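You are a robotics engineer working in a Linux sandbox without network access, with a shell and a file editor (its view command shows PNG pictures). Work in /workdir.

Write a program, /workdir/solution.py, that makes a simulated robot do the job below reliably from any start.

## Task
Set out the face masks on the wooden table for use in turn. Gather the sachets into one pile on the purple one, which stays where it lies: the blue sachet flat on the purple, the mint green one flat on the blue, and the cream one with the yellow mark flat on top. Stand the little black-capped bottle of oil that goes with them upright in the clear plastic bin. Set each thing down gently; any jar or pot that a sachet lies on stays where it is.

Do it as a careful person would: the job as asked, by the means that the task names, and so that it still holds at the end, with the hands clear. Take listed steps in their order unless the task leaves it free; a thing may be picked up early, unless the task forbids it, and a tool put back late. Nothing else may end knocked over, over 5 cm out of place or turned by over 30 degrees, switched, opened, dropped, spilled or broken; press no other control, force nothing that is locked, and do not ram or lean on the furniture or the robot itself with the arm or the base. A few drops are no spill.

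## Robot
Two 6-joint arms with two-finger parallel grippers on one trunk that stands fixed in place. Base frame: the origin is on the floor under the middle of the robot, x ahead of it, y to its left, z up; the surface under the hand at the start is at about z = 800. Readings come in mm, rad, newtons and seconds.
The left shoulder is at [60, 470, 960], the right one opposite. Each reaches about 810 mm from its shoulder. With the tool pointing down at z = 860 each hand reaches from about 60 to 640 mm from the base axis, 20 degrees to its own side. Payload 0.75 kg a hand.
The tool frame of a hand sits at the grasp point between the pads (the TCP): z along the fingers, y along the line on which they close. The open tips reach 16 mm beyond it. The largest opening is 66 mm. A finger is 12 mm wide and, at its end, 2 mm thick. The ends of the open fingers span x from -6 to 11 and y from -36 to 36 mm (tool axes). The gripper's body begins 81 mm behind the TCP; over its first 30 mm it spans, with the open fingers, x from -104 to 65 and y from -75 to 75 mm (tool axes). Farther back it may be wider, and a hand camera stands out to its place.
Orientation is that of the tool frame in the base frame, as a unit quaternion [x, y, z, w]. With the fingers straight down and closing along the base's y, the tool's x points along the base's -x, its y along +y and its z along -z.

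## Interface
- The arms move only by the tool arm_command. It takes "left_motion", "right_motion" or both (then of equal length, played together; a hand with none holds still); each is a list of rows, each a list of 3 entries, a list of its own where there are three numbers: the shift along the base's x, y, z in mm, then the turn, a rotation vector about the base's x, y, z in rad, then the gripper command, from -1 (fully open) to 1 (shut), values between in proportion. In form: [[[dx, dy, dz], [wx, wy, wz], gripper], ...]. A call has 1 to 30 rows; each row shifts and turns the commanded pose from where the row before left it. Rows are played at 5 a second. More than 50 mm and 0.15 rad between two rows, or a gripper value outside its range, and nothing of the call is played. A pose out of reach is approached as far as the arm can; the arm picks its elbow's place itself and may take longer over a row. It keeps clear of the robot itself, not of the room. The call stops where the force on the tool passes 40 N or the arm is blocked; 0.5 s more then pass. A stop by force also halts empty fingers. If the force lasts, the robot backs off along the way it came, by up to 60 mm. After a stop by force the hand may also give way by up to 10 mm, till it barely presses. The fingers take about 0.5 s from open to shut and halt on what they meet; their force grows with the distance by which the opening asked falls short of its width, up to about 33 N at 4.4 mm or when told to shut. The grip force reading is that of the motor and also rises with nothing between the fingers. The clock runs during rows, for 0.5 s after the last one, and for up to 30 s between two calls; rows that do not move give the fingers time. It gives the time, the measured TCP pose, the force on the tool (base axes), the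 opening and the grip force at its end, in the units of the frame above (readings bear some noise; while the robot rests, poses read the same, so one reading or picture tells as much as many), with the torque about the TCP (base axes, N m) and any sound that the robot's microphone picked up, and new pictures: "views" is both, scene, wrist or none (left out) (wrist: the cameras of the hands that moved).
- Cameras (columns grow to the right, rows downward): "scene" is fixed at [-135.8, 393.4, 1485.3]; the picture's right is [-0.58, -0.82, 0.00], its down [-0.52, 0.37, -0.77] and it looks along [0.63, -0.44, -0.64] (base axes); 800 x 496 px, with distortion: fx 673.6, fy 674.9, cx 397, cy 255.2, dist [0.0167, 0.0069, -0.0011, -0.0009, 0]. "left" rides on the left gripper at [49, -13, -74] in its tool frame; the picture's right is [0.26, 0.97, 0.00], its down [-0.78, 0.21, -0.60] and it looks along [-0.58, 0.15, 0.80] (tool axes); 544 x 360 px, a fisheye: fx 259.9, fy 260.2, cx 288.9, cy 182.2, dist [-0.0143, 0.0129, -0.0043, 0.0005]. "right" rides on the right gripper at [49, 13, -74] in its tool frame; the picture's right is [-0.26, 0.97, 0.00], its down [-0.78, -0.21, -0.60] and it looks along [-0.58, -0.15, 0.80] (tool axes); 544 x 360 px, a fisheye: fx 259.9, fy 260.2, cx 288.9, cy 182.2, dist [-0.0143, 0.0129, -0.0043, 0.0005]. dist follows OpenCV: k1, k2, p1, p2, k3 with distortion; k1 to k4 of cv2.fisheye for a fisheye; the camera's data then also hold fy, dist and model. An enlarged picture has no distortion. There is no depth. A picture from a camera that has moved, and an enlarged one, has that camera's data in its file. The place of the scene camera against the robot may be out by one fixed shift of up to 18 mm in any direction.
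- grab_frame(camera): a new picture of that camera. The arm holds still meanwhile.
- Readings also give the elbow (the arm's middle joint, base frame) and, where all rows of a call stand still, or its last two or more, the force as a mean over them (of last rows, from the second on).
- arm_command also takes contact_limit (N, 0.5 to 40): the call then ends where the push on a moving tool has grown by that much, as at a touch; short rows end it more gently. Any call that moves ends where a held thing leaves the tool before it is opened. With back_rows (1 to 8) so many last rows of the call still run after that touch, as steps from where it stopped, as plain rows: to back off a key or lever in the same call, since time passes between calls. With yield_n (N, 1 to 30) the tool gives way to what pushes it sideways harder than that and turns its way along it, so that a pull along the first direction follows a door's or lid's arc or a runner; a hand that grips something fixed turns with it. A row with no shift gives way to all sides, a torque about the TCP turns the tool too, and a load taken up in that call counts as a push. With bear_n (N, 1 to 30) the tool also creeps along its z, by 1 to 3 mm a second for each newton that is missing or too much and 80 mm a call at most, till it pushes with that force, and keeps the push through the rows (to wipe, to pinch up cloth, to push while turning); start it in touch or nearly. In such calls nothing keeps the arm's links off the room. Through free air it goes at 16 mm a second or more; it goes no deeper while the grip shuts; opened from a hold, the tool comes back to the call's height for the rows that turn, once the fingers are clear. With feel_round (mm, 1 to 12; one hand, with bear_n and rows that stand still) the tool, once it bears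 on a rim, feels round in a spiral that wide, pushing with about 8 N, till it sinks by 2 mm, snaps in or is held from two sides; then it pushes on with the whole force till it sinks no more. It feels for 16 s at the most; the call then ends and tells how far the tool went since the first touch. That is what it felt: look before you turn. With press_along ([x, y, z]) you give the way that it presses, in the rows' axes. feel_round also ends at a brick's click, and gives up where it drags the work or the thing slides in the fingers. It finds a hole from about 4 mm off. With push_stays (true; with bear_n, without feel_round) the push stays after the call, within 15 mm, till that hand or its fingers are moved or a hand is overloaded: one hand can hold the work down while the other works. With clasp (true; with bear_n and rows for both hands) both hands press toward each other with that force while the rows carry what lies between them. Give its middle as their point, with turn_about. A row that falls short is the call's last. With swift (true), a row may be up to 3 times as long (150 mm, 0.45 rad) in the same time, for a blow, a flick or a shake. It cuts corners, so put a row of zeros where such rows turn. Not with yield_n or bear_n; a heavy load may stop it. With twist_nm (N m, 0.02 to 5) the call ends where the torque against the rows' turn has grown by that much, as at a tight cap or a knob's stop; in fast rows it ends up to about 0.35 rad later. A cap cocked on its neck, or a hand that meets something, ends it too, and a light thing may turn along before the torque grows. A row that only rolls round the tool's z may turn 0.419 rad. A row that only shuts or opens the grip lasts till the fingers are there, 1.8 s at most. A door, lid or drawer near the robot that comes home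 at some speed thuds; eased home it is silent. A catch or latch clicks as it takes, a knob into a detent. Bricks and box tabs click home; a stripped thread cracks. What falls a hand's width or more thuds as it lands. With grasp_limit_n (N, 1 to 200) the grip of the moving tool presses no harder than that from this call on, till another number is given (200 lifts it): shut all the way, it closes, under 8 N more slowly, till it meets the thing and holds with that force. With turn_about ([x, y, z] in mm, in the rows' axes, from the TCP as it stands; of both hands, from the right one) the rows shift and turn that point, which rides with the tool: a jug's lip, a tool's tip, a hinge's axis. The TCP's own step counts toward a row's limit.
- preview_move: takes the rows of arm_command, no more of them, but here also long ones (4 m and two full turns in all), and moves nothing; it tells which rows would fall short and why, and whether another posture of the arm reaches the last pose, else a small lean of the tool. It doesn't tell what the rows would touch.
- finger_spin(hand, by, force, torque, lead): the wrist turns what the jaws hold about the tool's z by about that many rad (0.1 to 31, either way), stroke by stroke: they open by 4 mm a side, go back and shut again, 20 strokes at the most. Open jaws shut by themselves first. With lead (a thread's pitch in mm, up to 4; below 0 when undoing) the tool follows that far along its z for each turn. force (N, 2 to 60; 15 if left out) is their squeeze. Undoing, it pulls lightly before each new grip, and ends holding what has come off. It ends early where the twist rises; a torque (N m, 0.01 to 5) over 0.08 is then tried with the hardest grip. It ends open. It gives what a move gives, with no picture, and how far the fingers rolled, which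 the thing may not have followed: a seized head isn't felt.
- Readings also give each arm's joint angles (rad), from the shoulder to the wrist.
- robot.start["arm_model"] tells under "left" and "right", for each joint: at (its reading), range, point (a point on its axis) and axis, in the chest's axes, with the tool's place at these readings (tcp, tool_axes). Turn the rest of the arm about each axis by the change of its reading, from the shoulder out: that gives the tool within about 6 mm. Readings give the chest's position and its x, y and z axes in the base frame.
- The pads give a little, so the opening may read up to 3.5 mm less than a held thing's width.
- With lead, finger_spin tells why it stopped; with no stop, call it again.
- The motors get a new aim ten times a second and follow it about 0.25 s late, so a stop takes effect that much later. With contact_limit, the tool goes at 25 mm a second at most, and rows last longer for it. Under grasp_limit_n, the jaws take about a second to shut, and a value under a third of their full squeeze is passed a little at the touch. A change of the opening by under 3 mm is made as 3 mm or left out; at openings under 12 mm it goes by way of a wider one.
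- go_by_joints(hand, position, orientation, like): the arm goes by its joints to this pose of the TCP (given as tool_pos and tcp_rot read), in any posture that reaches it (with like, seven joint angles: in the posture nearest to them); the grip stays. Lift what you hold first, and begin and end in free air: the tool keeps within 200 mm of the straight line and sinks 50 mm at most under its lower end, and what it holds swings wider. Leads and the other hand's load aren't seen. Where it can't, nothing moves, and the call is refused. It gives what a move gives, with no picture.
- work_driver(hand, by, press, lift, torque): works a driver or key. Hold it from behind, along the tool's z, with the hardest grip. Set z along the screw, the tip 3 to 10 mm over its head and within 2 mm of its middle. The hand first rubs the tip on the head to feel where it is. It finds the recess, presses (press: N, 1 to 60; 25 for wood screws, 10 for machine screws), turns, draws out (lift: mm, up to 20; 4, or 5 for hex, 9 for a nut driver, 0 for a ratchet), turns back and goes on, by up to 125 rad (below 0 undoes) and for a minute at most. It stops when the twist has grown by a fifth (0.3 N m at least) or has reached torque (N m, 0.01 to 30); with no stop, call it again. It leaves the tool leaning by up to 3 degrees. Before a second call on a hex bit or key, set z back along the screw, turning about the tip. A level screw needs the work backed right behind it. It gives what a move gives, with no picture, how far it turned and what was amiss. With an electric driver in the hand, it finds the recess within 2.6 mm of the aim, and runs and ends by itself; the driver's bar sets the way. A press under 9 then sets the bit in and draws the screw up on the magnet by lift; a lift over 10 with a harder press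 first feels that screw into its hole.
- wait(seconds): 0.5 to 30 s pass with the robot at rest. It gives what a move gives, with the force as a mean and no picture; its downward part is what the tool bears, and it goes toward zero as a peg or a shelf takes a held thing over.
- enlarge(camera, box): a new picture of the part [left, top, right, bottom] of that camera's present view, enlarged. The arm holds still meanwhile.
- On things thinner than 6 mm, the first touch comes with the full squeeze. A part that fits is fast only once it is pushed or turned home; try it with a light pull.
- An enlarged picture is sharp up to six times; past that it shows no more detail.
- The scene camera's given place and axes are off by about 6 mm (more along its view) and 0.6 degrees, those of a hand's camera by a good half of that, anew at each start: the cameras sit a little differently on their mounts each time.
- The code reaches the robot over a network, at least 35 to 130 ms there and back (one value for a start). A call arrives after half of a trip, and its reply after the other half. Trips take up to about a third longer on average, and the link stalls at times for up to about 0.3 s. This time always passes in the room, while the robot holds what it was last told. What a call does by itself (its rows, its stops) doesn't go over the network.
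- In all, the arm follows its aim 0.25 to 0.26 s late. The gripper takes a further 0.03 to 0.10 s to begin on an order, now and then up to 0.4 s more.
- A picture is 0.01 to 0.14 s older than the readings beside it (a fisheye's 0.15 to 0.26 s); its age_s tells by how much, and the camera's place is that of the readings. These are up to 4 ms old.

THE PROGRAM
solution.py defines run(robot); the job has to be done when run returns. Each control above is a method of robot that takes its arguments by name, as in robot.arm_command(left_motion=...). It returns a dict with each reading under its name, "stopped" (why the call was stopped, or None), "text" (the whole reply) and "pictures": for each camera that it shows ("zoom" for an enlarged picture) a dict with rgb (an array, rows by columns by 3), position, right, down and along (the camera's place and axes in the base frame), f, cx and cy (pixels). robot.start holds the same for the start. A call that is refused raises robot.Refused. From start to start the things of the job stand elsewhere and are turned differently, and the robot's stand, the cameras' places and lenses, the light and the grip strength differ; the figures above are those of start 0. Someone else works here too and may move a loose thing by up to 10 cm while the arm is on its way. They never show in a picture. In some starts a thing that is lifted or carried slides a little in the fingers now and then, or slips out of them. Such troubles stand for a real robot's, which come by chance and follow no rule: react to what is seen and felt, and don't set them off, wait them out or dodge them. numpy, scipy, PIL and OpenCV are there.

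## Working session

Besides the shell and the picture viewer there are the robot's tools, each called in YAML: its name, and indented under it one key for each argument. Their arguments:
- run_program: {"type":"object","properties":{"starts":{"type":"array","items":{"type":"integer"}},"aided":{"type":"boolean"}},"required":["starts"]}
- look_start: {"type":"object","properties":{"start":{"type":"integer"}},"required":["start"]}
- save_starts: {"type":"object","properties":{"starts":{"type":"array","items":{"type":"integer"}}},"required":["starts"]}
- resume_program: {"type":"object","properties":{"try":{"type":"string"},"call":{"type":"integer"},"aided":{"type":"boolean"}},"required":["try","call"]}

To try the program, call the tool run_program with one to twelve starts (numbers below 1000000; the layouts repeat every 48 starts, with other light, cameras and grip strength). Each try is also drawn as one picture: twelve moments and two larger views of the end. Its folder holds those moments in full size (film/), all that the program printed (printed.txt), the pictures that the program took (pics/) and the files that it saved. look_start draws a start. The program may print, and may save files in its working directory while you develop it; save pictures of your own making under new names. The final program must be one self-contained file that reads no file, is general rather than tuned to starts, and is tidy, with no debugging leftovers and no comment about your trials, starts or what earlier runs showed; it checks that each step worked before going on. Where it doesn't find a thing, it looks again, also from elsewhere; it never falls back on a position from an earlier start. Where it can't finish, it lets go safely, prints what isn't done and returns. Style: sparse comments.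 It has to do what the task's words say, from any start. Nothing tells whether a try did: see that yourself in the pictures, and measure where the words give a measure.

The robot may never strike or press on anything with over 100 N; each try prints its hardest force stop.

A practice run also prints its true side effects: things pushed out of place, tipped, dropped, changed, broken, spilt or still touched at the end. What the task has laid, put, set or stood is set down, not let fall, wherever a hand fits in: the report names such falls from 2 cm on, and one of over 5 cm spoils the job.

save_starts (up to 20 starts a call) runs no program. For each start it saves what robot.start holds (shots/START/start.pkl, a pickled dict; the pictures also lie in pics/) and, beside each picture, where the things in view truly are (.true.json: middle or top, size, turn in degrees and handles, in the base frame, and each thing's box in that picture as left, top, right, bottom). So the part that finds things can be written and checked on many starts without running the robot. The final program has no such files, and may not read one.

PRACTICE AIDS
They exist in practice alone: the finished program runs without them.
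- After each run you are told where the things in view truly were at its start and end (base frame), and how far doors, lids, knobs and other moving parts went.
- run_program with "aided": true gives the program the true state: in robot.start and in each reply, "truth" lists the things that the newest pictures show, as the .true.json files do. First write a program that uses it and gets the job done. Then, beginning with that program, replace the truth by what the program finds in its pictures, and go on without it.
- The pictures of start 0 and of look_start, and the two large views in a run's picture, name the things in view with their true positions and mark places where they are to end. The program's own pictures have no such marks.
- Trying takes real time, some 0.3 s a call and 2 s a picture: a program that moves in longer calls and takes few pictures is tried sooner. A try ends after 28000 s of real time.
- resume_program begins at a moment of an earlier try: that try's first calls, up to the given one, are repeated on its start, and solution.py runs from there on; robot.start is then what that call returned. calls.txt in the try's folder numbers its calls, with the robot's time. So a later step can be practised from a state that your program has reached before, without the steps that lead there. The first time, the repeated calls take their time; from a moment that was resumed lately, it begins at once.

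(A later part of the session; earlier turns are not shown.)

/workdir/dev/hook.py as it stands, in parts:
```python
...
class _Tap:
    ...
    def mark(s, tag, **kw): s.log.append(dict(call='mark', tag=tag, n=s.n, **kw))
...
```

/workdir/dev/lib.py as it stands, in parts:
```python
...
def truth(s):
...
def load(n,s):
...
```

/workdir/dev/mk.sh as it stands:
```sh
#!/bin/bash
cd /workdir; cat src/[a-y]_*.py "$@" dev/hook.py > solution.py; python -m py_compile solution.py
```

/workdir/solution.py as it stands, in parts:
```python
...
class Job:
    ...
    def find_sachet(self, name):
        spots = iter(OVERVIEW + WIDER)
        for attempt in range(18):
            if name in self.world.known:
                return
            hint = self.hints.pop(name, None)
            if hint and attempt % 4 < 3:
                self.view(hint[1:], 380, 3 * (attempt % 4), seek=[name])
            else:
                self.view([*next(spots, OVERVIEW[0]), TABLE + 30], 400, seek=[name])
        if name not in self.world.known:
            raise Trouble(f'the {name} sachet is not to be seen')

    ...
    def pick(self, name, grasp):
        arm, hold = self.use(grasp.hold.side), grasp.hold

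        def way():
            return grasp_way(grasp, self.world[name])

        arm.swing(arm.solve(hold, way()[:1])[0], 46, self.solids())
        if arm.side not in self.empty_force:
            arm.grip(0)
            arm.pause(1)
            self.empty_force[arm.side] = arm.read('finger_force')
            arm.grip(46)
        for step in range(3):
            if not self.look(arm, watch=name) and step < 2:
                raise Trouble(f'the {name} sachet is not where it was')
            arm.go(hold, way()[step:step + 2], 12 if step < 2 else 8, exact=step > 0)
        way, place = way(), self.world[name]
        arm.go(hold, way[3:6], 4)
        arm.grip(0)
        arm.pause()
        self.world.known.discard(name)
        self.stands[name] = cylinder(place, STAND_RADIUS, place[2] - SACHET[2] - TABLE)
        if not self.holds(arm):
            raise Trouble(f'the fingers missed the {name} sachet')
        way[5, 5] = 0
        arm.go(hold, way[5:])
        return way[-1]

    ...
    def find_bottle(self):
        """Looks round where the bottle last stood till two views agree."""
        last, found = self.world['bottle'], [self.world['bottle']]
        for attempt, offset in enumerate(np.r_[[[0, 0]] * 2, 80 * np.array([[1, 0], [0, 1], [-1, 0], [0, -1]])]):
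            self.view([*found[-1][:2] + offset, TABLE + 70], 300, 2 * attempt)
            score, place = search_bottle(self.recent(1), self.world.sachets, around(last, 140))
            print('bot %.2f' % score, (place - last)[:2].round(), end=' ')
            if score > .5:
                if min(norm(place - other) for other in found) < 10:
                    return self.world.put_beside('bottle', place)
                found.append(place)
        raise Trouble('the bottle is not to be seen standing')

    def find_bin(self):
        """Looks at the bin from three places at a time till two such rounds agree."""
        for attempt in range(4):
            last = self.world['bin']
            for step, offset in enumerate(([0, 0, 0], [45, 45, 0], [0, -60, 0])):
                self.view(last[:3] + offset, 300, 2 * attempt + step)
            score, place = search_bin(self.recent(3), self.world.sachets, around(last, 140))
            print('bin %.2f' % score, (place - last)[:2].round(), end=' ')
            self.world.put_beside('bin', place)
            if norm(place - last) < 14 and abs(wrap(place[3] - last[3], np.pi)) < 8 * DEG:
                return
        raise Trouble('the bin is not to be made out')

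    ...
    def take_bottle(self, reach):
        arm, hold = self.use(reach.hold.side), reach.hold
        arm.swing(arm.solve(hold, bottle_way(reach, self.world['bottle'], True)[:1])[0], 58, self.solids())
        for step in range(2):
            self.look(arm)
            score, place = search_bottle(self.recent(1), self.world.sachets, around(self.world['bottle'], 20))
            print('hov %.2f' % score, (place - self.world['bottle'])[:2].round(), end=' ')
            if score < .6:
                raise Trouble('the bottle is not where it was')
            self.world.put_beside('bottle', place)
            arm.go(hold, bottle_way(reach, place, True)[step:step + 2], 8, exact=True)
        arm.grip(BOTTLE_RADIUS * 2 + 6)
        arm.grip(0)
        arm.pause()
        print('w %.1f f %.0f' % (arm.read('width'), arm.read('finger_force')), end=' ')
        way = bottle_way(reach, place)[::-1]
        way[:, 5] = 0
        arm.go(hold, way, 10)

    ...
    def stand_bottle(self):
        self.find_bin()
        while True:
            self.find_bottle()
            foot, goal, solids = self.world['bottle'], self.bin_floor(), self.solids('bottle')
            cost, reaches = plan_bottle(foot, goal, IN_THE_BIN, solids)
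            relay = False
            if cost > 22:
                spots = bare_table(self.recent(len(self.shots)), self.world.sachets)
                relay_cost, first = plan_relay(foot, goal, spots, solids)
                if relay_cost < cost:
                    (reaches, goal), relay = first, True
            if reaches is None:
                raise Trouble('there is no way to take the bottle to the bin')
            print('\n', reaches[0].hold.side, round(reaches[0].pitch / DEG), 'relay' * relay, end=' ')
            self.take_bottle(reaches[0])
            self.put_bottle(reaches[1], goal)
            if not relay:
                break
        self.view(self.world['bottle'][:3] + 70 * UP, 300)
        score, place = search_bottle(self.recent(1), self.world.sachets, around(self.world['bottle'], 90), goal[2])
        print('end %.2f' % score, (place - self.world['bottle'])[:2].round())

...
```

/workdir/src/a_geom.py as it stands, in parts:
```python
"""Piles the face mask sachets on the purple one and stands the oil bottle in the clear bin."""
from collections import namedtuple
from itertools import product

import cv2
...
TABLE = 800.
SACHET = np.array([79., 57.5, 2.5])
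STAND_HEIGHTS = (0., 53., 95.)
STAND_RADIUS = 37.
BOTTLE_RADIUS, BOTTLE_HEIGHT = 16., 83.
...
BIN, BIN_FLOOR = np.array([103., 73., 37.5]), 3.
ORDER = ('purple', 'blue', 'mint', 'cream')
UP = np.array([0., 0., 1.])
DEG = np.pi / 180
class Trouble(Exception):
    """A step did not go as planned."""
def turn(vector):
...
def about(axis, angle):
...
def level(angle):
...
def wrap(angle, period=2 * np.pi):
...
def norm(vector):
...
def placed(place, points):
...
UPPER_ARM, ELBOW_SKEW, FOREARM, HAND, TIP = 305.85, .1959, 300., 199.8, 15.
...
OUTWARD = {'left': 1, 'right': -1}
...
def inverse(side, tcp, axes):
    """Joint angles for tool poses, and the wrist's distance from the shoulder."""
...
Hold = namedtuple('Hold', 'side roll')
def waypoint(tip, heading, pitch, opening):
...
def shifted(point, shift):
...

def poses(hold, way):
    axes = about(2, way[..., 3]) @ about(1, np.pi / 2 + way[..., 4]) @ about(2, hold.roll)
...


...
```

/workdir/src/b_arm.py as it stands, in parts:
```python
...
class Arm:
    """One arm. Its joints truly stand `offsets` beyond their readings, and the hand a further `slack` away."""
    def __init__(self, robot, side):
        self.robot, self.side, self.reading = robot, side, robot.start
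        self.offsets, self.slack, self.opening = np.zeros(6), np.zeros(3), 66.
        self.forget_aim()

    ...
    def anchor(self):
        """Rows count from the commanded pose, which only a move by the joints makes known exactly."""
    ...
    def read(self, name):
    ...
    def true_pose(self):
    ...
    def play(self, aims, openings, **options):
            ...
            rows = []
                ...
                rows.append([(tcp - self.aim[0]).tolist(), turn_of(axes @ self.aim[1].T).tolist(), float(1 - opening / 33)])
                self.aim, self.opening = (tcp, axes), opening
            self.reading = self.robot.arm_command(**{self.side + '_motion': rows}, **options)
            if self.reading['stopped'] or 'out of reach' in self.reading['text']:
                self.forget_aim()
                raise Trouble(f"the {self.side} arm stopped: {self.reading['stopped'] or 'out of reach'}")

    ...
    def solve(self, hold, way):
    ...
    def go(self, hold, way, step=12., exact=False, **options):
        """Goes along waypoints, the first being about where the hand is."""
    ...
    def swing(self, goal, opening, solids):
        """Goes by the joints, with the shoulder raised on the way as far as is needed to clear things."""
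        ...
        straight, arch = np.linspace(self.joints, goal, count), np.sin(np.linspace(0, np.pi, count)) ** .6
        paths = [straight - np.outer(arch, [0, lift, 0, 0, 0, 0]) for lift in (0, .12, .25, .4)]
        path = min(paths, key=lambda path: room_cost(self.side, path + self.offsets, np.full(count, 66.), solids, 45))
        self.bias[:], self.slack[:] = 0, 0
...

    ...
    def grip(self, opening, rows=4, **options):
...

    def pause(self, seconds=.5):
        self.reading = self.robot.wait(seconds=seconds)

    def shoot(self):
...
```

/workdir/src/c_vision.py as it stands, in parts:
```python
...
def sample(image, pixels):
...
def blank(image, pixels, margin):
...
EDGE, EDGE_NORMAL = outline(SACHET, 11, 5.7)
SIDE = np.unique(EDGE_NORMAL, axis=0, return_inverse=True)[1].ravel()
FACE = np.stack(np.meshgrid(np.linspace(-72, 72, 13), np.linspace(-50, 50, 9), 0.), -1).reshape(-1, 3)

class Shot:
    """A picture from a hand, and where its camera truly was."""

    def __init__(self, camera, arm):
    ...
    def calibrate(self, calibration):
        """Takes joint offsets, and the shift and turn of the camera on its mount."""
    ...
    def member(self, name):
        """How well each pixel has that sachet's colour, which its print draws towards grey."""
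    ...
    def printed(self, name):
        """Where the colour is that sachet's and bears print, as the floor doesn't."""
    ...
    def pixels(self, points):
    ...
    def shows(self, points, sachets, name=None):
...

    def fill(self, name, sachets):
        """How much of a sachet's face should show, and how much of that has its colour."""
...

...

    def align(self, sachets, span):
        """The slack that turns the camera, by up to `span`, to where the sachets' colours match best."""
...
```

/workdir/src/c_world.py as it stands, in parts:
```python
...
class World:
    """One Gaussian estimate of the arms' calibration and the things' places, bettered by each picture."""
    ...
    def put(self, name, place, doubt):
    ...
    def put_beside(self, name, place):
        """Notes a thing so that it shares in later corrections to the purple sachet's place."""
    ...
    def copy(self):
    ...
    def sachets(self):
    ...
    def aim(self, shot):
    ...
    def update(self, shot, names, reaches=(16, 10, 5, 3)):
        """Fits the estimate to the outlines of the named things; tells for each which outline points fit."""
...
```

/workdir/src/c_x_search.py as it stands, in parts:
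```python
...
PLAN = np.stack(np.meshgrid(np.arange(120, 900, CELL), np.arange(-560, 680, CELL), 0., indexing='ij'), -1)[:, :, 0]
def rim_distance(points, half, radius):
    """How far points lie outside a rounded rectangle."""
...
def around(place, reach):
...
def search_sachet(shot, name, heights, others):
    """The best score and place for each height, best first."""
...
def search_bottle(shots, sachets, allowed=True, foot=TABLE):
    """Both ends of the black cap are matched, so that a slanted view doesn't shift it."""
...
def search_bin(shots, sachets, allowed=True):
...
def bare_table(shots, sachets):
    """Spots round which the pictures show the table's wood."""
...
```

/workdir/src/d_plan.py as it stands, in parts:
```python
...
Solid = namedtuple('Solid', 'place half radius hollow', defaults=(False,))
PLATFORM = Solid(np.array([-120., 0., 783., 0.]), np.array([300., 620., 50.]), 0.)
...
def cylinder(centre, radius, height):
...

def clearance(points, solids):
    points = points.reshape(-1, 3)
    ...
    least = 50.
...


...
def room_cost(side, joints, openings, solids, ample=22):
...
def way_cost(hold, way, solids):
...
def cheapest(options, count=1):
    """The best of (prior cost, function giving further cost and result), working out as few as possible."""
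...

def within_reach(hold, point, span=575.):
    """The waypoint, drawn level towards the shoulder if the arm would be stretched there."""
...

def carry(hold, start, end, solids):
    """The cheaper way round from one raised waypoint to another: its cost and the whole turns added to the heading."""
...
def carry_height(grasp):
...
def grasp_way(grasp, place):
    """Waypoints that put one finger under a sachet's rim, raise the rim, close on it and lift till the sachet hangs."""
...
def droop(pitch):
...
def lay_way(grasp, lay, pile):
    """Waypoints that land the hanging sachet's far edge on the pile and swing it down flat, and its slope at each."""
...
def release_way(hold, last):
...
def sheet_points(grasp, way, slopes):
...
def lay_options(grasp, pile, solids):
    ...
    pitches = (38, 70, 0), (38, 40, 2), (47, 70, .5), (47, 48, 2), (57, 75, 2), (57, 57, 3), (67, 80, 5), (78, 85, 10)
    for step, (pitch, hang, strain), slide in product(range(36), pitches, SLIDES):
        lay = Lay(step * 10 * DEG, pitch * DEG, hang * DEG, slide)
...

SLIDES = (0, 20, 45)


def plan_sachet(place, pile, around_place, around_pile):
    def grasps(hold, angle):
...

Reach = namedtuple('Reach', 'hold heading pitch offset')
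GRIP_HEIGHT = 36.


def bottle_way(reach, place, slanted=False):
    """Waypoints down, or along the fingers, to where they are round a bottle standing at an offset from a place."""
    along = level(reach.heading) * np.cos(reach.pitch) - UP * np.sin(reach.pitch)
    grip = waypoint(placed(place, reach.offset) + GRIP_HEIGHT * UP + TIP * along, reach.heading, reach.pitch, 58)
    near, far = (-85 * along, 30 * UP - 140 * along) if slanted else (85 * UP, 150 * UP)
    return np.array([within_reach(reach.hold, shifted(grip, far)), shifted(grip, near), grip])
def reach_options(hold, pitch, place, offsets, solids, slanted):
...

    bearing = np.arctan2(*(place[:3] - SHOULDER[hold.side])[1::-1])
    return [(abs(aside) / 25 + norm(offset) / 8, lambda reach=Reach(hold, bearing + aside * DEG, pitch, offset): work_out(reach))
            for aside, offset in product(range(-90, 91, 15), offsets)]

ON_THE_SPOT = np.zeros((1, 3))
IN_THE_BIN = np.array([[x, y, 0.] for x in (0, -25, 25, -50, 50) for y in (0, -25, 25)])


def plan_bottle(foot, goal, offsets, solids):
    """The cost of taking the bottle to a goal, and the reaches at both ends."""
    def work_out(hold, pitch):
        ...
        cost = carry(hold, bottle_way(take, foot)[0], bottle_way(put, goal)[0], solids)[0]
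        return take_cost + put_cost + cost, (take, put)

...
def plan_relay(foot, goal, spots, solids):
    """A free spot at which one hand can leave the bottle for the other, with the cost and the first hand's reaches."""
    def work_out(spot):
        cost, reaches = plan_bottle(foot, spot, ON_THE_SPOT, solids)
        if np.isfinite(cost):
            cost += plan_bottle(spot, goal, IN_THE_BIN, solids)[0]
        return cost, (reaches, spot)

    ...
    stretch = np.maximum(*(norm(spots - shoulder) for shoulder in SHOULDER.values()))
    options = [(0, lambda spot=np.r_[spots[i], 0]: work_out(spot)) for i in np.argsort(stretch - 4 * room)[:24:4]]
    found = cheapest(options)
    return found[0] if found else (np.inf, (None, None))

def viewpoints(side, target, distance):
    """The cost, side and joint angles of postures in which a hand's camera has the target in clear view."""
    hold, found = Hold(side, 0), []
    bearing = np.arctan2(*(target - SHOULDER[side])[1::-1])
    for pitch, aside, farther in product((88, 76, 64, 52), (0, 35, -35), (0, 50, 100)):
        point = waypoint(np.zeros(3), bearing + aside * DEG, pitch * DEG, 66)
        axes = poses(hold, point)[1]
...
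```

```bash
cd /workdir; cat > src/e_job.py <<'E'


# ---------------------------------------------------------------- the job

OVERVIEW = ((400, 220), (570, 170), (420, -10), (380, -150), (510, -170))
WIDER = ((300, 80), (640, 20), (330, 340), (560, 350), (330, -280), (720, 200), (450, 480), (470, -320))
TRIES = 4
NEAT, PILED = 11., 45.


class Job:
    def __init__(self, robot):
        self.world, self.shots, self.hints, self.stands, self.piled = World(), [], {}, {}, ['purple']
        self.arms = {side: Arm(robot, side) for side in SHOULDER}
        self.out, self.load, self.failures = set(SHOULDER), None, (Trouble, robot.Refused)

    def solids(self, without=None):
        world = self.world
        solids = [PLATFORM] + [stand for name, stand in self.stands.items() if name != without]
        for name, place in world.sachets.items():
            if name != without and (name not in self.piled or without == 'bottle'):
                solids += [Solid(place, SACHET, 8.), stand_under(place)]
        if 'bottle' in world.known and without != 'bottle':
            solids.append(cylinder(world['bottle'], BOTTLE_RADIUS, BOTTLE_HEIGHT))
        if 'bin' in world.known:
            solids.append(Solid(world['bin'], BIN, 16., without == 'bottle'))
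        return solids

    def park(self, side):
        rest = waypoint([290, 540 * OUTWARD[side], 1090], 15 * DEG * OUTWARD[side], 80 * DEG, 66)
        self.arms[side].swing(inverse(side, *poses(Hold(side, 0), rest))[0], 66, self.solids())
        self.out.discard(side)

    def use(self, side):
        for other in self.out - {side}:
            self.park(other)
        self.out.add(side)
        return self.arms[side]

    def begin(self, hold, point):
        """Brings an empty hand to the raised first point of a way."""
        arm = self.use(hold.side)
        arm.swing(arm.solve(hold, point[None])[0], point[5], self.solids())
        return arm

    def convey(self, point):
        """Brings the laden hand to a raised point."""
        hold = self.load.hold
        arm = self.arms[hold.side]
        arm.slack[:] = 0
        if not arm.anchored:
            arm.anchor()
        arm.go(hold, carry(hold, arm.point(hold), np.r_[point[:5], 0], self.solids())[1], 20)
        if not arm.holds():
            raise Trouble(f'the {hold.side} hand has lost what it held')
        return arm

    # ---- looking

    def identify(self, shot, name):
        """Looks for a sachet all over a picture."""
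        low = name in self.piled
        heights = TABLE + SACHET[2] + np.array([2 * SACHET[2] * self.piled.index(name)] if low else STAND_HEIGHTS)
        doubt, slack = [30, 30, .5 if low else 20, .4], shot.slack
        for score, place in search_sachet(shot, name, heights, self.world.sachets):
            if score < .25:
                return
            self.hints[name] = max(self.hints.get(name, (0,)), (score, *place[:3]))
            trial = self.world.copy()
            trial.put(name, place, doubt)
            fitting = trial.update(shot, list(trial.sachets))[name]
            sure = score > .45 and abs(trial[name][2] - place[2]) < 10 and shot.bounds(name, trial.sachets, fitting, not low)
            shot.slack = slack
            shot.calibrate(self.world[shot.side])
            if sure:
                self.world.put(name, trial[name], doubt)
                return

    def forget(self, name):
        self.hints[name] = (.3, *self.world[name][:3])
        self.world.known.discard(name)

    def look(self, arm, watch=None, seek=(), doubtful=False):
        """Takes a picture into the estimate. A watched sachet may have shifted, and is forgotten if it is gone."""
        shot = arm.shoot()
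        shot.calibrate(self.world[arm.side])
        if isinstance(self.load, Grasp):
            point = arm.point(self.load.hold)
            blank(shot.clear, shot.pixels(sheet_points(self.load, point[None], droop(point[4:5]))), 12)
        self.world.aim(shot)
        for name in seek:
            if name not in self.world.known:
                self.identify(shot, name)
        worlds = [self.world]
        if watch in self.world.known:
            worlds.append(self.world.copy())
            worlds[1].put(watch, self.world[watch], [15, 15, 3, .2])
        fits, first = [], shot.slack
        for world in worlds:
            shot.slack = first
            shot.calibrate(world[arm.side])
            fits.append((len(world.update(shot, list(world.sachets)).get(watch, ())), shot.slack))
        moved = fits[-1][0] > 1.15 * fits[0][0] + 6
        self.world, (count, shot.slack) = worlds[moved], fits[moved]
        shot.calibrate(self.world[arm.side])
        arm.offsets, arm.slack = self.world[arm.side][:6], shot.slack[:3].copy()
        self.shots.append(shot)
        if watch in self.world.known and not doubtful and shot.denies(watch, self.world.sachets):
            self.forget(watch)
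        shown = shot.shows(placed(self.world[watch], EDGE), self.world.sachets, watch).sum() if watch in self.world.known else np.inf
        return count > max(12, .4 * shown)

    def view(self, target, distance=340., choice=0, **options):
        """Looks at a point with the handiest camera, or with the laden hand's from somewhere above."""
        if self.load:
            hold = self.load.hold
            here = self.arms[hold.side].point(hold)
            spot = target[:2] + (60 * level(2.4 * choice) - 40 * level(here[3]))[:2]
            return self.look(self.convey(within_reach(hold, np.r_[spot, here[2:]])), **options)
        views = [(cost + 3 * (side not in self.out), side, joints)
                 for side in SHOULDER for cost, side, joints in viewpoints(side, np.array(target, float), distance)]
        if not views:
            return False
        _, side, joints = sorted(views, key=lambda view: view[0])[choice % len(views)]
        arm = self.use(side)
        arm.swing(joints - arm.offsets, 66, self.solids())
        return self.look(arm, **options)

    def recent(self, count):
        for shot in self.shots[-count:]:
            shot.calibrate(self.world[shot.side])
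        return self.shots[-count:]

    def find_sachet(self, name):
        spots = iter(OVERVIEW + WIDER)
        for attempt in range(18):
            if name in self.world.known:
                return
            hint = self.hints.pop(name, None)
            if hint and attempt % 4 < 3:
                self.view(hint[1:], 380, 3 * (attempt % 4) + attempt // 4, seek=[name])
            else:
                self.view([*next(spots, OVERVIEW[0]), TABLE + 30], 400, seek=[name])
        if name not in self.world.known:
            raise Trouble(f'the {name} sachet is not to be seen')

    def check_sachet(self, name):
        if name in self.world.known and not self.view(self.world[name][:3], 300, watch=name):
            self.forget(name)
        self.find_sachet(name)

    def find_bottle(self):
        """Looks round where the bottle last stood, then farther, till two views agree."""
        last, found = self.world['bottle'], [self.world['bottle']]
        for attempt in range(12):
            spot = found[-1][:2] + 70 * (attempt > 1) * level(2.4 * attempt)[:2]
            self.view([*spot, TABLE + 70], 300, attempt)
            score, place = search_bottle(self.recent(1), self.world.sachets, around(last, 130 if attempt < 6 else 400))
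            if score > .62:
                if min(norm(place - other) for other in found) < 10:
                    self.world.put_beside('bottle', place)
                    return
                found.append(place)
        raise Trouble('the bottle is not to be seen standing')

    def find_bin(self):
        """Looks at the bin from three places at a time till it shows twice in the same place."""
        for attempt in range(4):
            for step, offset in enumerate(([0, 0, 0], [45, 45, 0], [0, -60, 0])):
                self.view(self.world['bin'][:3] + offset, 300, 2 * attempt + step)
            last, place = self.world['bin'], search_bin(self.recent(3), self.world.sachets, around(self.world['bin'], 140))[1]
            self.world.put_beside('bin', place)
            if norm((place - last)[:2]) < 14 and abs(wrap(place[3] - last[3], np.pi)) < 8 * DEG:
                return
        raise Trouble('the bin is not to be made out')

    def survey(self):
        self.use('left')
        for spot in OVERVIEW:
            self.view([*spot, TABLE + 30], 400, seek=ORDER)
        for name in ORDER:
            with suppress(Trouble):
                self.find_sachet(name)
        shots = self.recent(len(self.shots))
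        self.world.put_beside('bottle', search_bottle(shots, self.world.sachets)[1])
        self.world.put_beside('bin', search_bin(shots, self.world.sachets)[1])

    # ---- the sachets

    def pile(self, count):
        """Where the lowest `count` sachets take the next: between the middles of the first and the last."""
        first, last = self.world[self.piled[0]], self.world[self.piled[count - 1]]
        return np.r_[(first[:2] + last[:2]) / 2, TABLE + SACHET[2] * (2 * count - 1), first[3]]

    def pick(self, name, grasp):
        def way():
            return grasp_way(grasp, self.world[name])

        arm, hold = self.begin(grasp.hold, way()[0]), grasp.hold
        arm.learn_empty_grip()
        for step in range(3):
            if not self.look(arm, watch=name, doubtful=step == 2) and step < 2:
                self.forget(name)
                raise Trouble(f'the {name} sachet is not where it was')
            arm.go(hold, way()[step:step + 2], 12 if step < 2 else 8, exact=step > 0)
        lift = way()[5:]
        self.stands[name] = stand_under(self.world[name])
        self.forget(name)
        arm.go(hold, way()[3:6], 4)
        arm.grip(0)
        arm.pause()
        if not arm.holds():
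            raise Trouble(f'the fingers missed the {name} sachet')
        self.load, lift[0, 5] = grasp, 0
        arm.go(hold, lift)

    def lay(self, name, lay):
        def way():
            return lay_way(grasp, lay, self.pile(len(self.piled)))[0]

        grasp, beneath = self.load, self.piled[-1]
        arm, hold = self.convey(way()[0]), grasp.hold
        for step in range(2):
            self.look(arm, watch=beneath, doubtful=beneath != 'purple')
            if beneath not in self.world.known:
                raise Trouble('the pile is not where it was')
            arm.go(hold, way()[1:] if step else way()[:2], 8 if step else 12, exact=True)
        away, pile = release_way(hold, way()[-1]), self.pile(len(self.piled))
        self.load = None
        self.piled.append(name)
        self.world.put(name, pile + [0, 0, 2 * SACHET[2], lay.turn - grasp.angle], [12, 12, 1, .15])
        arm.go(hold, away[:2], 6)
        arm.go(hold, away[1:3], 5)
        arm.go(hold, away[2:], 15)

    def square(self, name):
        """Nudges the top sachet by its overhanging edge till it lies neatly."""
        def situation():
            return self.world[name], self.pile(len(self.piled) - 1), [self.world[other] for other in self.piled[:-1]]

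        for pushes in range(5):
            self.check_sachet(name)
            place, goal, beneath = situation()
            miss = norm((place - goal)[:2])
            push = plan_push(place, goal, beneath, self.solids()) if miss > NEAT and pushes < (2 if miss < 20 else 4) else None
            if push is None:
                break
            arm = self.begin(push.hold, push_way(push, *situation())[0][0])
            for step in range(2):
                self.look(arm, watch=name, doubtful=True)
                way = push_way(push, *situation())[0]
                arm.go(push.hold, way[1:4] if step else way[:2], 3 if step else 10, exact=not step)
            self.world.put(name, push_way(push, *situation())[1], [8, 8, 1, .1])
            arm.go(push.hold, way[3:], 8)
        if miss > PILED:
            raise Trouble(f'the {name} sachet lies {miss:.0f} mm off the pile')

    def stack(self, name):
        if name not in self.piled:
            self.find_sachet(self.piled[-1])
            pile = self.pile(len(self.piled))
            if self.load:
                lay = plan_lay(self.load, pile, self.solids())
            else:
                self.find_sachet(name)
                place, solids = self.world[name], self.solids(name)
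                grasp, lay = plan_sachet(place, pile, solids, solids + [stand_under(place)])
                self.pick(name, grasp)
            self.lay(name, lay)
        self.square(name)

    # ---- the bottle

    def bin_floor(self):
        return self.world['bin'] + [0, 0, BIN_FLOOR - BIN[2], 0]

    def take_bottle(self, reach):
        arm, hold = self.begin(reach.hold, bottle_way(reach, self.world['bottle'], True)[0]), reach.hold
        for step in range(2):
            self.look(arm)
            score, place = search_bottle(self.recent(1), self.world.sachets, around(self.world['bottle'], 20))
            if score < .6:
                raise Trouble('the bottle is not where it was')
            self.world.put_beside('bottle', place)
            arm.go(hold, bottle_way(reach, place, True)[step:step + 2], 8, exact=True)
        arm.grip(2 * BOTTLE_RADIUS + 6)
        arm.grip(0)
        arm.pause()
        if not 2 * BOTTLE_RADIUS - 4.5 < arm.read('width') < 2 * BOTTLE_RADIUS + 3:
            arm.grip(58, 6)
            raise Trouble('the fingers are not well round the bottle')
        self.load = reach
        arm.go(hold, closed(bottle_way(reach, place)[::-1]), 10)

    def put_bottle(self, goal, offsets):
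        """Sets the bottle down by touch, as it may have slid in the fingers."""
        hold, reach = self.load.hold, plan_put(self.load, goal, offsets, self.solids('bottle'))
        way = closed(bottle_way(reach, goal))
        arm = self.convey(way[0])
        self.look(arm)
        if offsets is IN_THE_BIN and not self.bin_checked:
            self.bin_checked = True
            if norm((search_bin(self.recent(1), self.world.sachets, around(goal, 140))[1] - goal)[:2]) > 16:
                self.find_bin()
                return self.put_bottle(self.bin_floor(), offsets)
        arm.go(hold, [way[0], way[1], shifted(way[2], 66 * UP)], 8)
        if arm.lower(hold, way[2]) > 58 or not arm.holds():
            raise Trouble('the bottle found no footing')
        self.world.put_beside('bottle', np.r_[placed(goal, reach.offset)[:2], TABLE, 0])
        self.load = None
        arm.release()

    def stand_bottle(self):
        self.bin_checked = False
        self.find_bin()
        if self.load:
            self.put_bottle(self.bin_floor(), IN_THE_BIN)
        for _ in range(3):
            self.find_bottle()
            foot, goal, solids = self.world['bottle'], self.bin_floor(), self.solids('bottle')
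            if rim_distance((foot - goal)[:3] @ about(2, goal[3]), BIN, 16) < -BOTTLE_RADIUS:
                return
            cost, reach = plan_bottle(foot, goal, IN_THE_BIN, solids)
            ways = [(cost, reach, goal, IN_THE_BIN)]
            if cost > 22:
                spots = bare_table(self.recent(len(self.shots)), self.world.sachets)
                ways.append((*plan_relay(foot, goal, spots, solids), ON_THE_SPOT))
            _, reach, goal, offsets = min(ways, key=lambda way: way[0])
            if reach is None:
                raise Trouble('there is no way to take the bottle to the bin')
            self.take_bottle(reach)
            self.put_bottle(goal, offsets)
        raise Trouble('the bottle has not come to stand in the bin')

    # ---- setbacks

    def back_off(self):
        for side in self.out:
            arm = self.arms[side]
            if self.load and self.load.hold.side == side and not arm.holds():
                self.load = None
            tcp, axes = arm.true_pose()
            height = carry_height(self.load) if isinstance(self.load, Grasp) else TABLE + 190
            if tcp[2] < height - 20:
                with suppress(*self.failures):
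                    if not self.load:
                        arm.grip(max(arm.opening, 14))
                        arm.shift(-70 * axes[:, 2], 6)
                    arm.shift((height + 15 - arm.true_pose()[0][2]) * UP, 10)

    def let_go(self):
        """Sets down what is held: the bottle where it stood, a sachet over the pile."""
        hold = self.load.hold
        arm, home = self.arms[hold.side], self.world['purple' if isinstance(self.load, Grasp) else 'bottle']
        with suppress(*self.failures):
            self.convey(within_reach(hold, np.r_[home[:2], arm.point(hold)[2:]]))
        with suppress(*self.failures):
            here = arm.point(hold)
            arm.lower(hold, shifted(here, (TABLE + 15 - here[2]) * UP))
        self.load = None
        with suppress(*self.failures):
            arm.release()

    def attempt(self, step, *arguments):
        """Tries a step a few times, and tells whether it was done."""
        for _ in range(TRIES):
            try:
                step(*arguments)
                return True
            except self.failures as trouble:
                print('Setback:', trouble)
                self.back_off()
        if self.load:
            self.let_go()
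        return False

    def do(self):
        """Returns what is left undone."""
        undone, ready = [], self.attempt(self.survey)
        for name in ORDER[1:]:
            if undone or not (ready and self.attempt(self.stack, name)):
                undone.append(f'the {name} sachet is not on the pile')
        if not (ready and self.attempt(self.stand_bottle)):
            undone.append('the bottle does not stand in the bin')
        for side in list(self.out):
            self.attempt(self.park, side)
        return undone


def run(robot):
    undone = Job(robot).do()
    print('Not done: ' + '; '.join(undone) if undone else 'Done: the sachets are piled and the bottle stands in the bin.')
E
python - <<'E'
p='src/a_geom.py'; s=open(p).read()
s=s.replace("from collections import namedtuple\n","from collections import namedtuple\nfrom contextlib import suppress\n")
s=s.replace('''def poses(''','''def closed(way):
    return way * [1, 1, 1, 1, 1, 0]


def poses(''')
open(p,'w').write(s)

p='src/b_arm.py'; s=open(p).read()
s=s.replace("self.offsets, self.slack, self.opening = np.zeros(6), np.zeros(3), 66.","self.offsets, self.slack, self.opening, self.empty_force = np.zeros(6), np.zeros(3), 66., np.inf")
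s=s.replace('''                self.aim, self.opening = (tcp, axes), opening
            self.reading = self.robot.arm_command(**{self.side + '_motion': rows}, **options)
''','''                self.aim, self.opening = (tcp, axes), opening
            anchored, self.anchored = self.anchored, False
            self.reading = self.robot.arm_command(**{self.side + '_motion': rows}, **options)
            self.anchored = anchored
''')
s=s.replace('''for lift in (0, .12, .25, .4)]
        path = min(paths, key=lambda path: room_cost(self.side, path + self.offsets, np.full(count, 66.), solids, 45))''','''for lift in (.4, 0, .12, .25)]
        costs = [room_cost(self.side, path + self.offsets, np.full(count, 66.), solids, 45) for path in paths]
        path = paths[np.argmin(np.add(costs, [.3, 0, .1, .2]))]''')
s=s.replace('''    def pause(self''','''    def learn_empty_grip(self):
        if np.isinf(self.empty_force):
            opening = self.opening
            self.grip(0)
            self.pause(1)
            self.empty_force = self.read('finger_force')
            self.grip(opening)

    def holds(self):
        return self.opening == 0 and (self.read('width') > .5 or self.read('finger_force') > self.empty_force + 3)

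    def lower(self, hold, point):
        """Goes down to a waypoint, or till what is held meets something twice over; tells the height left."""
        def height():
            return self.point(hold)[2] - point[2]

        with suppress(Trouble):
            self.go(hold, closed(np.array([self.point(hold), shifted(point, -7 * UP)])), 4, contact_limit=8)
        for _ in range(6):
            before = height()
            if before < 5:
                break
            try:
                self.shift(-min(before + 12, 40) * UP, 4, contact_limit=8)
            except Trouble:
                if before - height() < 3:
                    break
        return height()

    def release(self):
        self.grip(self.read('width') + 2, 1)
        self.grip(58, 6)
        self.shift(130 * UP, 8)

    def pause(self''')
open(p,'w').write(s)

p='src/c_vision.py'; s=open(p).read()
a=s.index("    def fill(self"); b=s.index("    def align(self")
s=s[:a]+'''    def beyond(self, name, sachets):
        """For each side of a sachet, how much of what lies just outside it shows, and how much has its colour."""
        points = placed(sachets[name], EDGE + 12 * EDGE_NORMAL)
        shown = self.shows(points, sachets, name)
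        return by_side(shown), by_side(shown * sample(self.printed(name), self.pixels(points)))

    def bounds(self, name, sachets, fitting, whole):
        """Whether a sachet ends where it is thought to; from a part of it, its height can't be told from its turn."""
        fits, (shown, spill) = by_side(np.isin(np.arange(len(EDGE)), fitting)) > .25, self.beyond(name, sachets)
        return len(fitting) >= 45 and fits.sum() >= 3 and spill.max() < .52 and (not whole or (fits | (shown > .6)).all())

    def denies(self, name, sachets):
        """Whether the picture plainly has the sachet elsewhere."""
        points = placed(sachets[name], FACE)
        colour = sample(self.member(name), self.pixels(points))[self.shows(points, sachets, name)]
        return (len(colour) > len(FACE) / 4 and colour.mean() < .35) or self.beyond(name, sachets)[1].max() > .7

'''+s[b:]
s=s.replace('''

class Shot:''','''

def by_side(values):
    return np.bincount(SIDE, values) / np.bincount(SIDE)


class Shot:''')
open(p,'w').write(s)

p='src/d_plan.py'; s=open(p).read()
s=s.replace('''def clearance(''','''def stand_under(place):
    return cylinder(place, STAND_RADIUS, place[2] - SACHET[2] - TABLE)


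def clearance(''')
s=s.replace('''SLIDES = (0, 20, 45)


''','''def plan_lay(grasp, pile, solids):
    found = cheapest(lay_options(grasp, pile, solids))
    if not found:
        raise Trouble('there is no way to lay the sachet on the pile')
    return found[0][1]


''').replace("pitches, SLIDES)","pitches, (0, 20, 45))")
s=s.replace('''Reach = namedtuple(''','''Push = namedtuple('Push', 'hold heading pitch index')
TIP_SKIN = np.array([[x * (6 + .34 * back), y * (2 + .38 * back), -back] for back in range(30) for x in (1, -1) for y in (1, -1)])


def stroke(index, place, goal, beneath):
    """A point of the top sachet's edge, its normal, the way to push it short of the sachets beneath, and the outcome."""
    point, normal = placed(place, EDGE[index]), about(2, place[3]) @ EDGE_NORMAL[index]
    wanted, along, lever = np.r_[(goal - place)[:2], 0], np.cross(UP, normal), point - place[:3]
    depth = np.clip(-wanted @ normal, 0, 45)
    shift = np.clip(wanted @ along, -.6 * depth, .6 * depth) * along - depth * normal
    spin = np.cross(lever, shift) / 52 ** 2
    motion, shares = shift + np.cross(spin, lever), np.linspace(0, 1, 21)
    track = np.r_[point + np.outer((30, 15), normal), point + np.outer(shares, motion)][:, None] + np.outer((-6, 6), along)
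    free = np.min([rim_distance((track - other[:3]) @ about(2, other[3]), SACHET, 8) for other in beneath], (0, 2)) > 1.5
    share = shares[max(np.cumprod(free).sum() - 3, 0)]
    return point, normal, share * motion, place + share * np.r_[shift, spin[2]]


def push_way(push, place, goal, beneath):
    """Waypoints that nudge the top sachet with the shut fingertips, and where that leaves it."""
    point, normal, motion, outcome = stroke(push.index, place, goal, beneath)
    tip = waypoint([*point[:2], TABLE + 3.5 + 6 * np.cos(push.pitch)], push.heading, push.pitch, 0)
    skin = TIP_SKIN @ poses(push.hold, tip)[1].T
    lead = (-skin @ normal)[skin[:, 2] + tip[2] < place[2] + 1.5].max(initial=6)
    start, end = shifted(tip, (lead + 8) * normal), shifted(tip, lead * normal + motion)
    return np.array([within_reach(push.hold, shifted(start, 160 * UP)), shifted(start, 45 * UP), start, end, shifted(end, 8 * normal),
                     shifted(end, 10 * normal + 40 * UP), within_reach(push.hold, shifted(start, 160 * UP))]), outcome


def plan_push(place, goal, beneath, solids):
    def work_out(push):
        return way_cost(push.hold, push_way(push, place, goal, beneath)[0], solids) / 2, push

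    options = []
    for index in range(0, len(EDGE), 2):
        point, _, _, outcome = stroke(index, place, goal, beneath)
        miss = norm((outcome - goal)[:2])
        if miss < norm((place - goal)[:2]) - 5:
            for side, pitch, aside in product(SHOULDER, (85, 72, 60, 50), (0, 35, -35, 70, -70)):
                push = Push(Hold(side, 0), bearing(side, point) + aside * DEG, pitch * DEG, index)
                prior = miss + 25 * abs(outcome[3] - place[3]) + (85 - pitch) / 12 + abs(aside) / 40
                options.append((prior, lambda push=push: work_out(push)))
    found = cheapest(options)
    return found[0][1] if found else None


Reach = namedtuple(''')
s=s.replace("GRIP_HEIGHT = 36.\n","ON_THE_SPOT = np.zeros((1, 3))\nIN_THE_BIN = np.array([[x, y, 0.] for x in (0, -25, 25, -50, 50) for y in (0, -25, 25)])\n")
s=s.replace('''ON_THE_SPOT = np.zeros((1, 3))
IN_THE_BIN = np.array([[x, y, 0.] for x in (0, -25, 25, -50, 50) for y in (0, -25, 25)])


def plan_bottle''','''def plan_put(take, goal, offsets, solids):
    found = cheapest(reach_options(take.hold, take.pitch, goal, offsets, solids, False))
    if not found:
        raise Trouble('there is no way to set the bottle down')
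    return found[0][1]


def plan_bottle''')
s=s.replace("    grip = waypoint(placed(place, reach.offset) + GRIP_HEIGHT * UP + TIP * along,","    height = 28 + 12 * np.cos(reach.pitch)\n    grip = waypoint(placed(place, reach.offset) + height * UP + TIP * along,")
s=s.replace("else (85 * UP, 150 * UP)","else (90 * UP, 160 * UP)")
s=s.replace('"""The cost of taking the bottle to a goal, and the reaches at both ends."""','"""The cost of taking the bottle to a goal, and how to reach for it."""')
s=s.replace("return take_cost + put_cost + cost, (take, put)","return take_cost + put_cost + cost, take")
s=s.replace('''"""A free spot at which one hand can leave the bottle for the other, with the cost and the first hand's reaches."""''','''"""The cost, the first hand's reach and a free spot at which it can leave the bottle for the other hand."""''')
s=s.replace("cost, reaches = plan_bottle(foot, spot","cost, reach = plan_bottle(foot, spot").replace("return cost, (reaches, spot)","return cost, (reach, spot)")
s=s.replace("return found[0] if found else (np.inf, (None, None))","return (found[0][0], *found[0][1]) if found else (np.inf, None, None)")
s=s.replace('''    bearing = np.arctan2(*(place[:3] - SHOULDER[hold.side])[1::-1])
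    return [(abs(aside) / 25 + norm(offset) / 8, lambda reach=Reach(hold, bearing + aside * DEG, pitch, offset): work_out(reach))''','''    ahead = bearing(hold.side, place)
    return [(abs(aside) / 25 + norm(offset) / 8, lambda reach=Reach(hold, ahead + aside * DEG, pitch, offset): work_out(reach))''')
s=s.replace('''    bearing = np.arctan2(*(target - SHOULDER[side])[1::-1])
''','').replace("waypoint(np.zeros(3), bearing + aside","waypoint(np.zeros(3), bearing(side, target) + aside")
s=s.replace('''def within_reach(''','''def bearing(side, point):
    return np.arctan2(point[1] - SHOULDER[side][1], point[0] - SHOULDER[side][0])


def within_reach(''')
open(p,'w').write(s)
E
cat > dev/tb.py <<'E'
exec(open('/workdir/dev/lib.py').read())
from multiprocessing import Pool
def one(s):
    W=truth(s); out='%2d'%s; t0=time.time(); rng=np.random.default_rng(s)
    sol=[PLATFORM,Solid(W['bin'],BIN,16.,True),Solid(W['purple']+[0,0,8,0],np.array([90,90,10.]),60.)]+[cylinder(W[k],37,W[k][2]-802.5) for k in ORDER[1:]]
    goal=np.r_[W['bin'][:2],803,W['bin'][3]]; spots=PLAN[::6,::6].reshape(-1,3)+TABLE*UP; spots=spots[(spots[:,0]>240)&(spots[:,0]<560)&(spots[:,1]>-200)]
    for k in range(3):
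        while True:
            foot=np.r_[W['bottle'][:2],800,0]+(k>0)*np.r_[level(rng.uniform(0,7))*rng.uniform(50,100),0]
            if k==0 or clearance(foot[:3]+[[0,0,5],[0,0,40]],sol)>22: break
        c,a=plan_bottle(foot,goal,IN_THE_BIN,sol); sp=None
        if c>22:
            c2,a2,sp=plan_relay(foot,goal,spots,sol)
            if c2<c: c,a=c2,a2
            else: sp=None
        out+=' | NONE' if a is None else ' | %s p%d c%d %s'%(a.hold.side[0],round(a.pitch/DEG),c,'' if sp is None else sp[:2])
    return out+' %ds'%(time.time()-t0)
if __name__=='__main__':
    with Pool(2) as p:
        for o in p.imap(one,[int(a) for a in sys.argv[1:]] or range(48)): print(o,flush=True)
E
export OMP_NUM_THREADS=1 OPENBLAS_NUM_THREADS=1; time python dev/tb.py 0 6 8 10 11 13 14 26 34 36 42 43 44 47
```

```text
 0 | r p72 c9  | l p72 c14 [255.  -5.] | r p85 c20  13s
 6 | r p50 c19  | r p50 c15  | l p85 c4 [255.  40.] 6s
 8 | r p50 c18  | l p85 c8 [255.  40.] | l p85 c7 [255.  40.] 19s
10 | l p85 c13 [285.  25.] | l p85 c17 [285.  25.] | l p85 c12 [285.  25.] 46s
11 | l p85 c6 [300.  -5.] | l p85 c6 [300.  -5.] | l p85 c6 [300.  -5.] 29s
13 | r p50 c18  | l p85 c2 [255.  40.] | l p85 c2 [255.  40.] 5s
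14 | r p60 c12  | NONE | l p85 c9 [255.  40.] 17s
26 | l p85 c14 [255. -20.] | l p72 c15 [255.  -5.] | l p72 c16 [255.  -5.] 50s
34 | l p85 c13 [285.  25.] | r p60 c13  | r p60 c14  18s
36 | l p72 c13  | l p72 c13  | l p60 c21  5s
42 | l p85 c3 [255.  40.] | l p85 c3 [255.  40.] | l p85 c3 [255.  40.] 9s
43 | l p85 c18 [285.  25.] | l p85 c18 [285.  25.] | l p72 c20 [285.  25.] 39s
44 | r p60 c12  | r p60 c12  | l p85 c12 [285.  25.] 19s
47 | l p85 c1 [255. -50.] | l p85 c1 [255. -50.] | l p85 c7 [255. -50.] 15s
real	2m30.881s
user	4m54.923s
sys	0m0.151s
```

```bash
cd /workdir; ls runs/021_start24 runs/021_start24/film; python - <<'E'
p='src/d_plan.py'; s=open(p).read()
s=s.replace('''    options = [(0, lambda spot=np.r_[spots[i], 0]: work_out(spot)) for i in np.argsort(stretch - 4 * room)[:24:4]]
    found = cheapest(options)
    return (found[0][0], *found[0][1])''','''    ranked = spots[np.argsort(stretch - 4 * room)[:40:4]]
    found = cheapest([(5 * rank, lambda spot=np.r_[spot, 0]: work_out(spot)) for rank, spot in enumerate(ranked)])
    return (found[0][0], *found[0][1])''')
open(p,'w').write(s)
p='src/e_job.py'; s=open(p).read()
s=s.replace("self.stands[name] = stand_under(self.world[name])","self.stands.setdefault(name, stand_under(self.world[name]))")
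open(p,'w').write(s)
E
cat > dev/spy.py <<'E'


def _spy():
    S=type('S',(),{})()
    def wrapm(cls,name,before=None,after=None):
        f=getattr(cls,name)
        def g(self,*a,**k):
            if before: before(self,*a,**k)
            r=f(self,*a,**k)
            if after: after(self,r,*a,**k)
            return r
        setattr(cls,name,g)
    def look(self,r,arm,**kw):
        w=self.world
        TAP.mark('look',side=arm.side,kw=dict(kw),ok=bool(r),mean=w.mean.copy(),known=set(w.known),slack=self.shots[-1].slack,spread=w.spread.copy())
        if kw.get('watch') and not r and not kw.get('doubtful'): print('<%s?%d>'%(kw['watch'][:2],TAP.n),end='')
    wrapm(Job,'look',after=look)
    wrapm(Job,'survey',after=lambda self,r: print('views',len(self.shots),end=''))
    def pick(self,name,g):
        print('\n'+name[:2],'%s%s f%d p%d'%(g.hold.side[0],'u' if g.hold.roll*OUTWARD[g.hold.side]<0 else 'd',round(g.angle/DEG)%180,round(g.pitch/DEG)),end=' ')
        TAP.mark('pick',name=name,grasp=tuple(g[1:]))
    wrapm(Job,'pick',pick)
    def lay(self,name,l):
        S.h=self.world['purple'][3]+l.turn; S.g=self.load; S.yaw=S.h-self.load.angle; S.first=True
        print('>%+d p%d/%d s%d'%(round(wrap(S.h)/DEG),round(l.pitch/DEG),round(l.hang/DEG),l.slide),end=' ')
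    wrapm(Job,'lay',lay)
    def check(self,r,name):
        e=((self.world[name]-self.pile(len(self.piled)-1))[:3]@about(2,S.h))[:2]; tw=wrap(self.world[name][3]-S.yaw,np.pi)/DEG
        print('(%d %d t%d)'%(*e.round(),round(tw)),end=' ')
        if S.first: TAP.mark('laid',name=name,e=e,tw=tw,angle=S.g.angle,side=S.g.hold.side,roll=S.g.hold.roll)
        S.first=False
    wrapm(Job,'check_sachet',after=check)
    wrapm(Job,'take_bottle',lambda self,r: print('\nbottle %s p%d'%(r.hold.side[0],round(r.pitch/DEG)),end=' '),lambda self,_,r: print('w%.1f'%self.arms[r.hold.side].read('width'),end=' '))
    wrapm(Arm,'lower',after=lambda self,r,*a: print('w%.1f dz%.0f'%(self.read('width'),r),end=' '))
    wrapm(Job,'back_off',lambda self: print('@%d'%TAP.n,end=' '))
_spy()
E
dev/mk.sh dev/spy.py
```

```text
runs/021_start24:
calls.txt
film
film.png
log.pkl
pics
printed.txt
solution.py

runs/021_start24/film:
00_0s.png
01_15s.png
02_21s.png
03_34s.png
04_45s.png
05_50s.png
06_64s.png
07_70s.png
08_81s.png
09_91s.png
10_100s.png
11_112s.png
```

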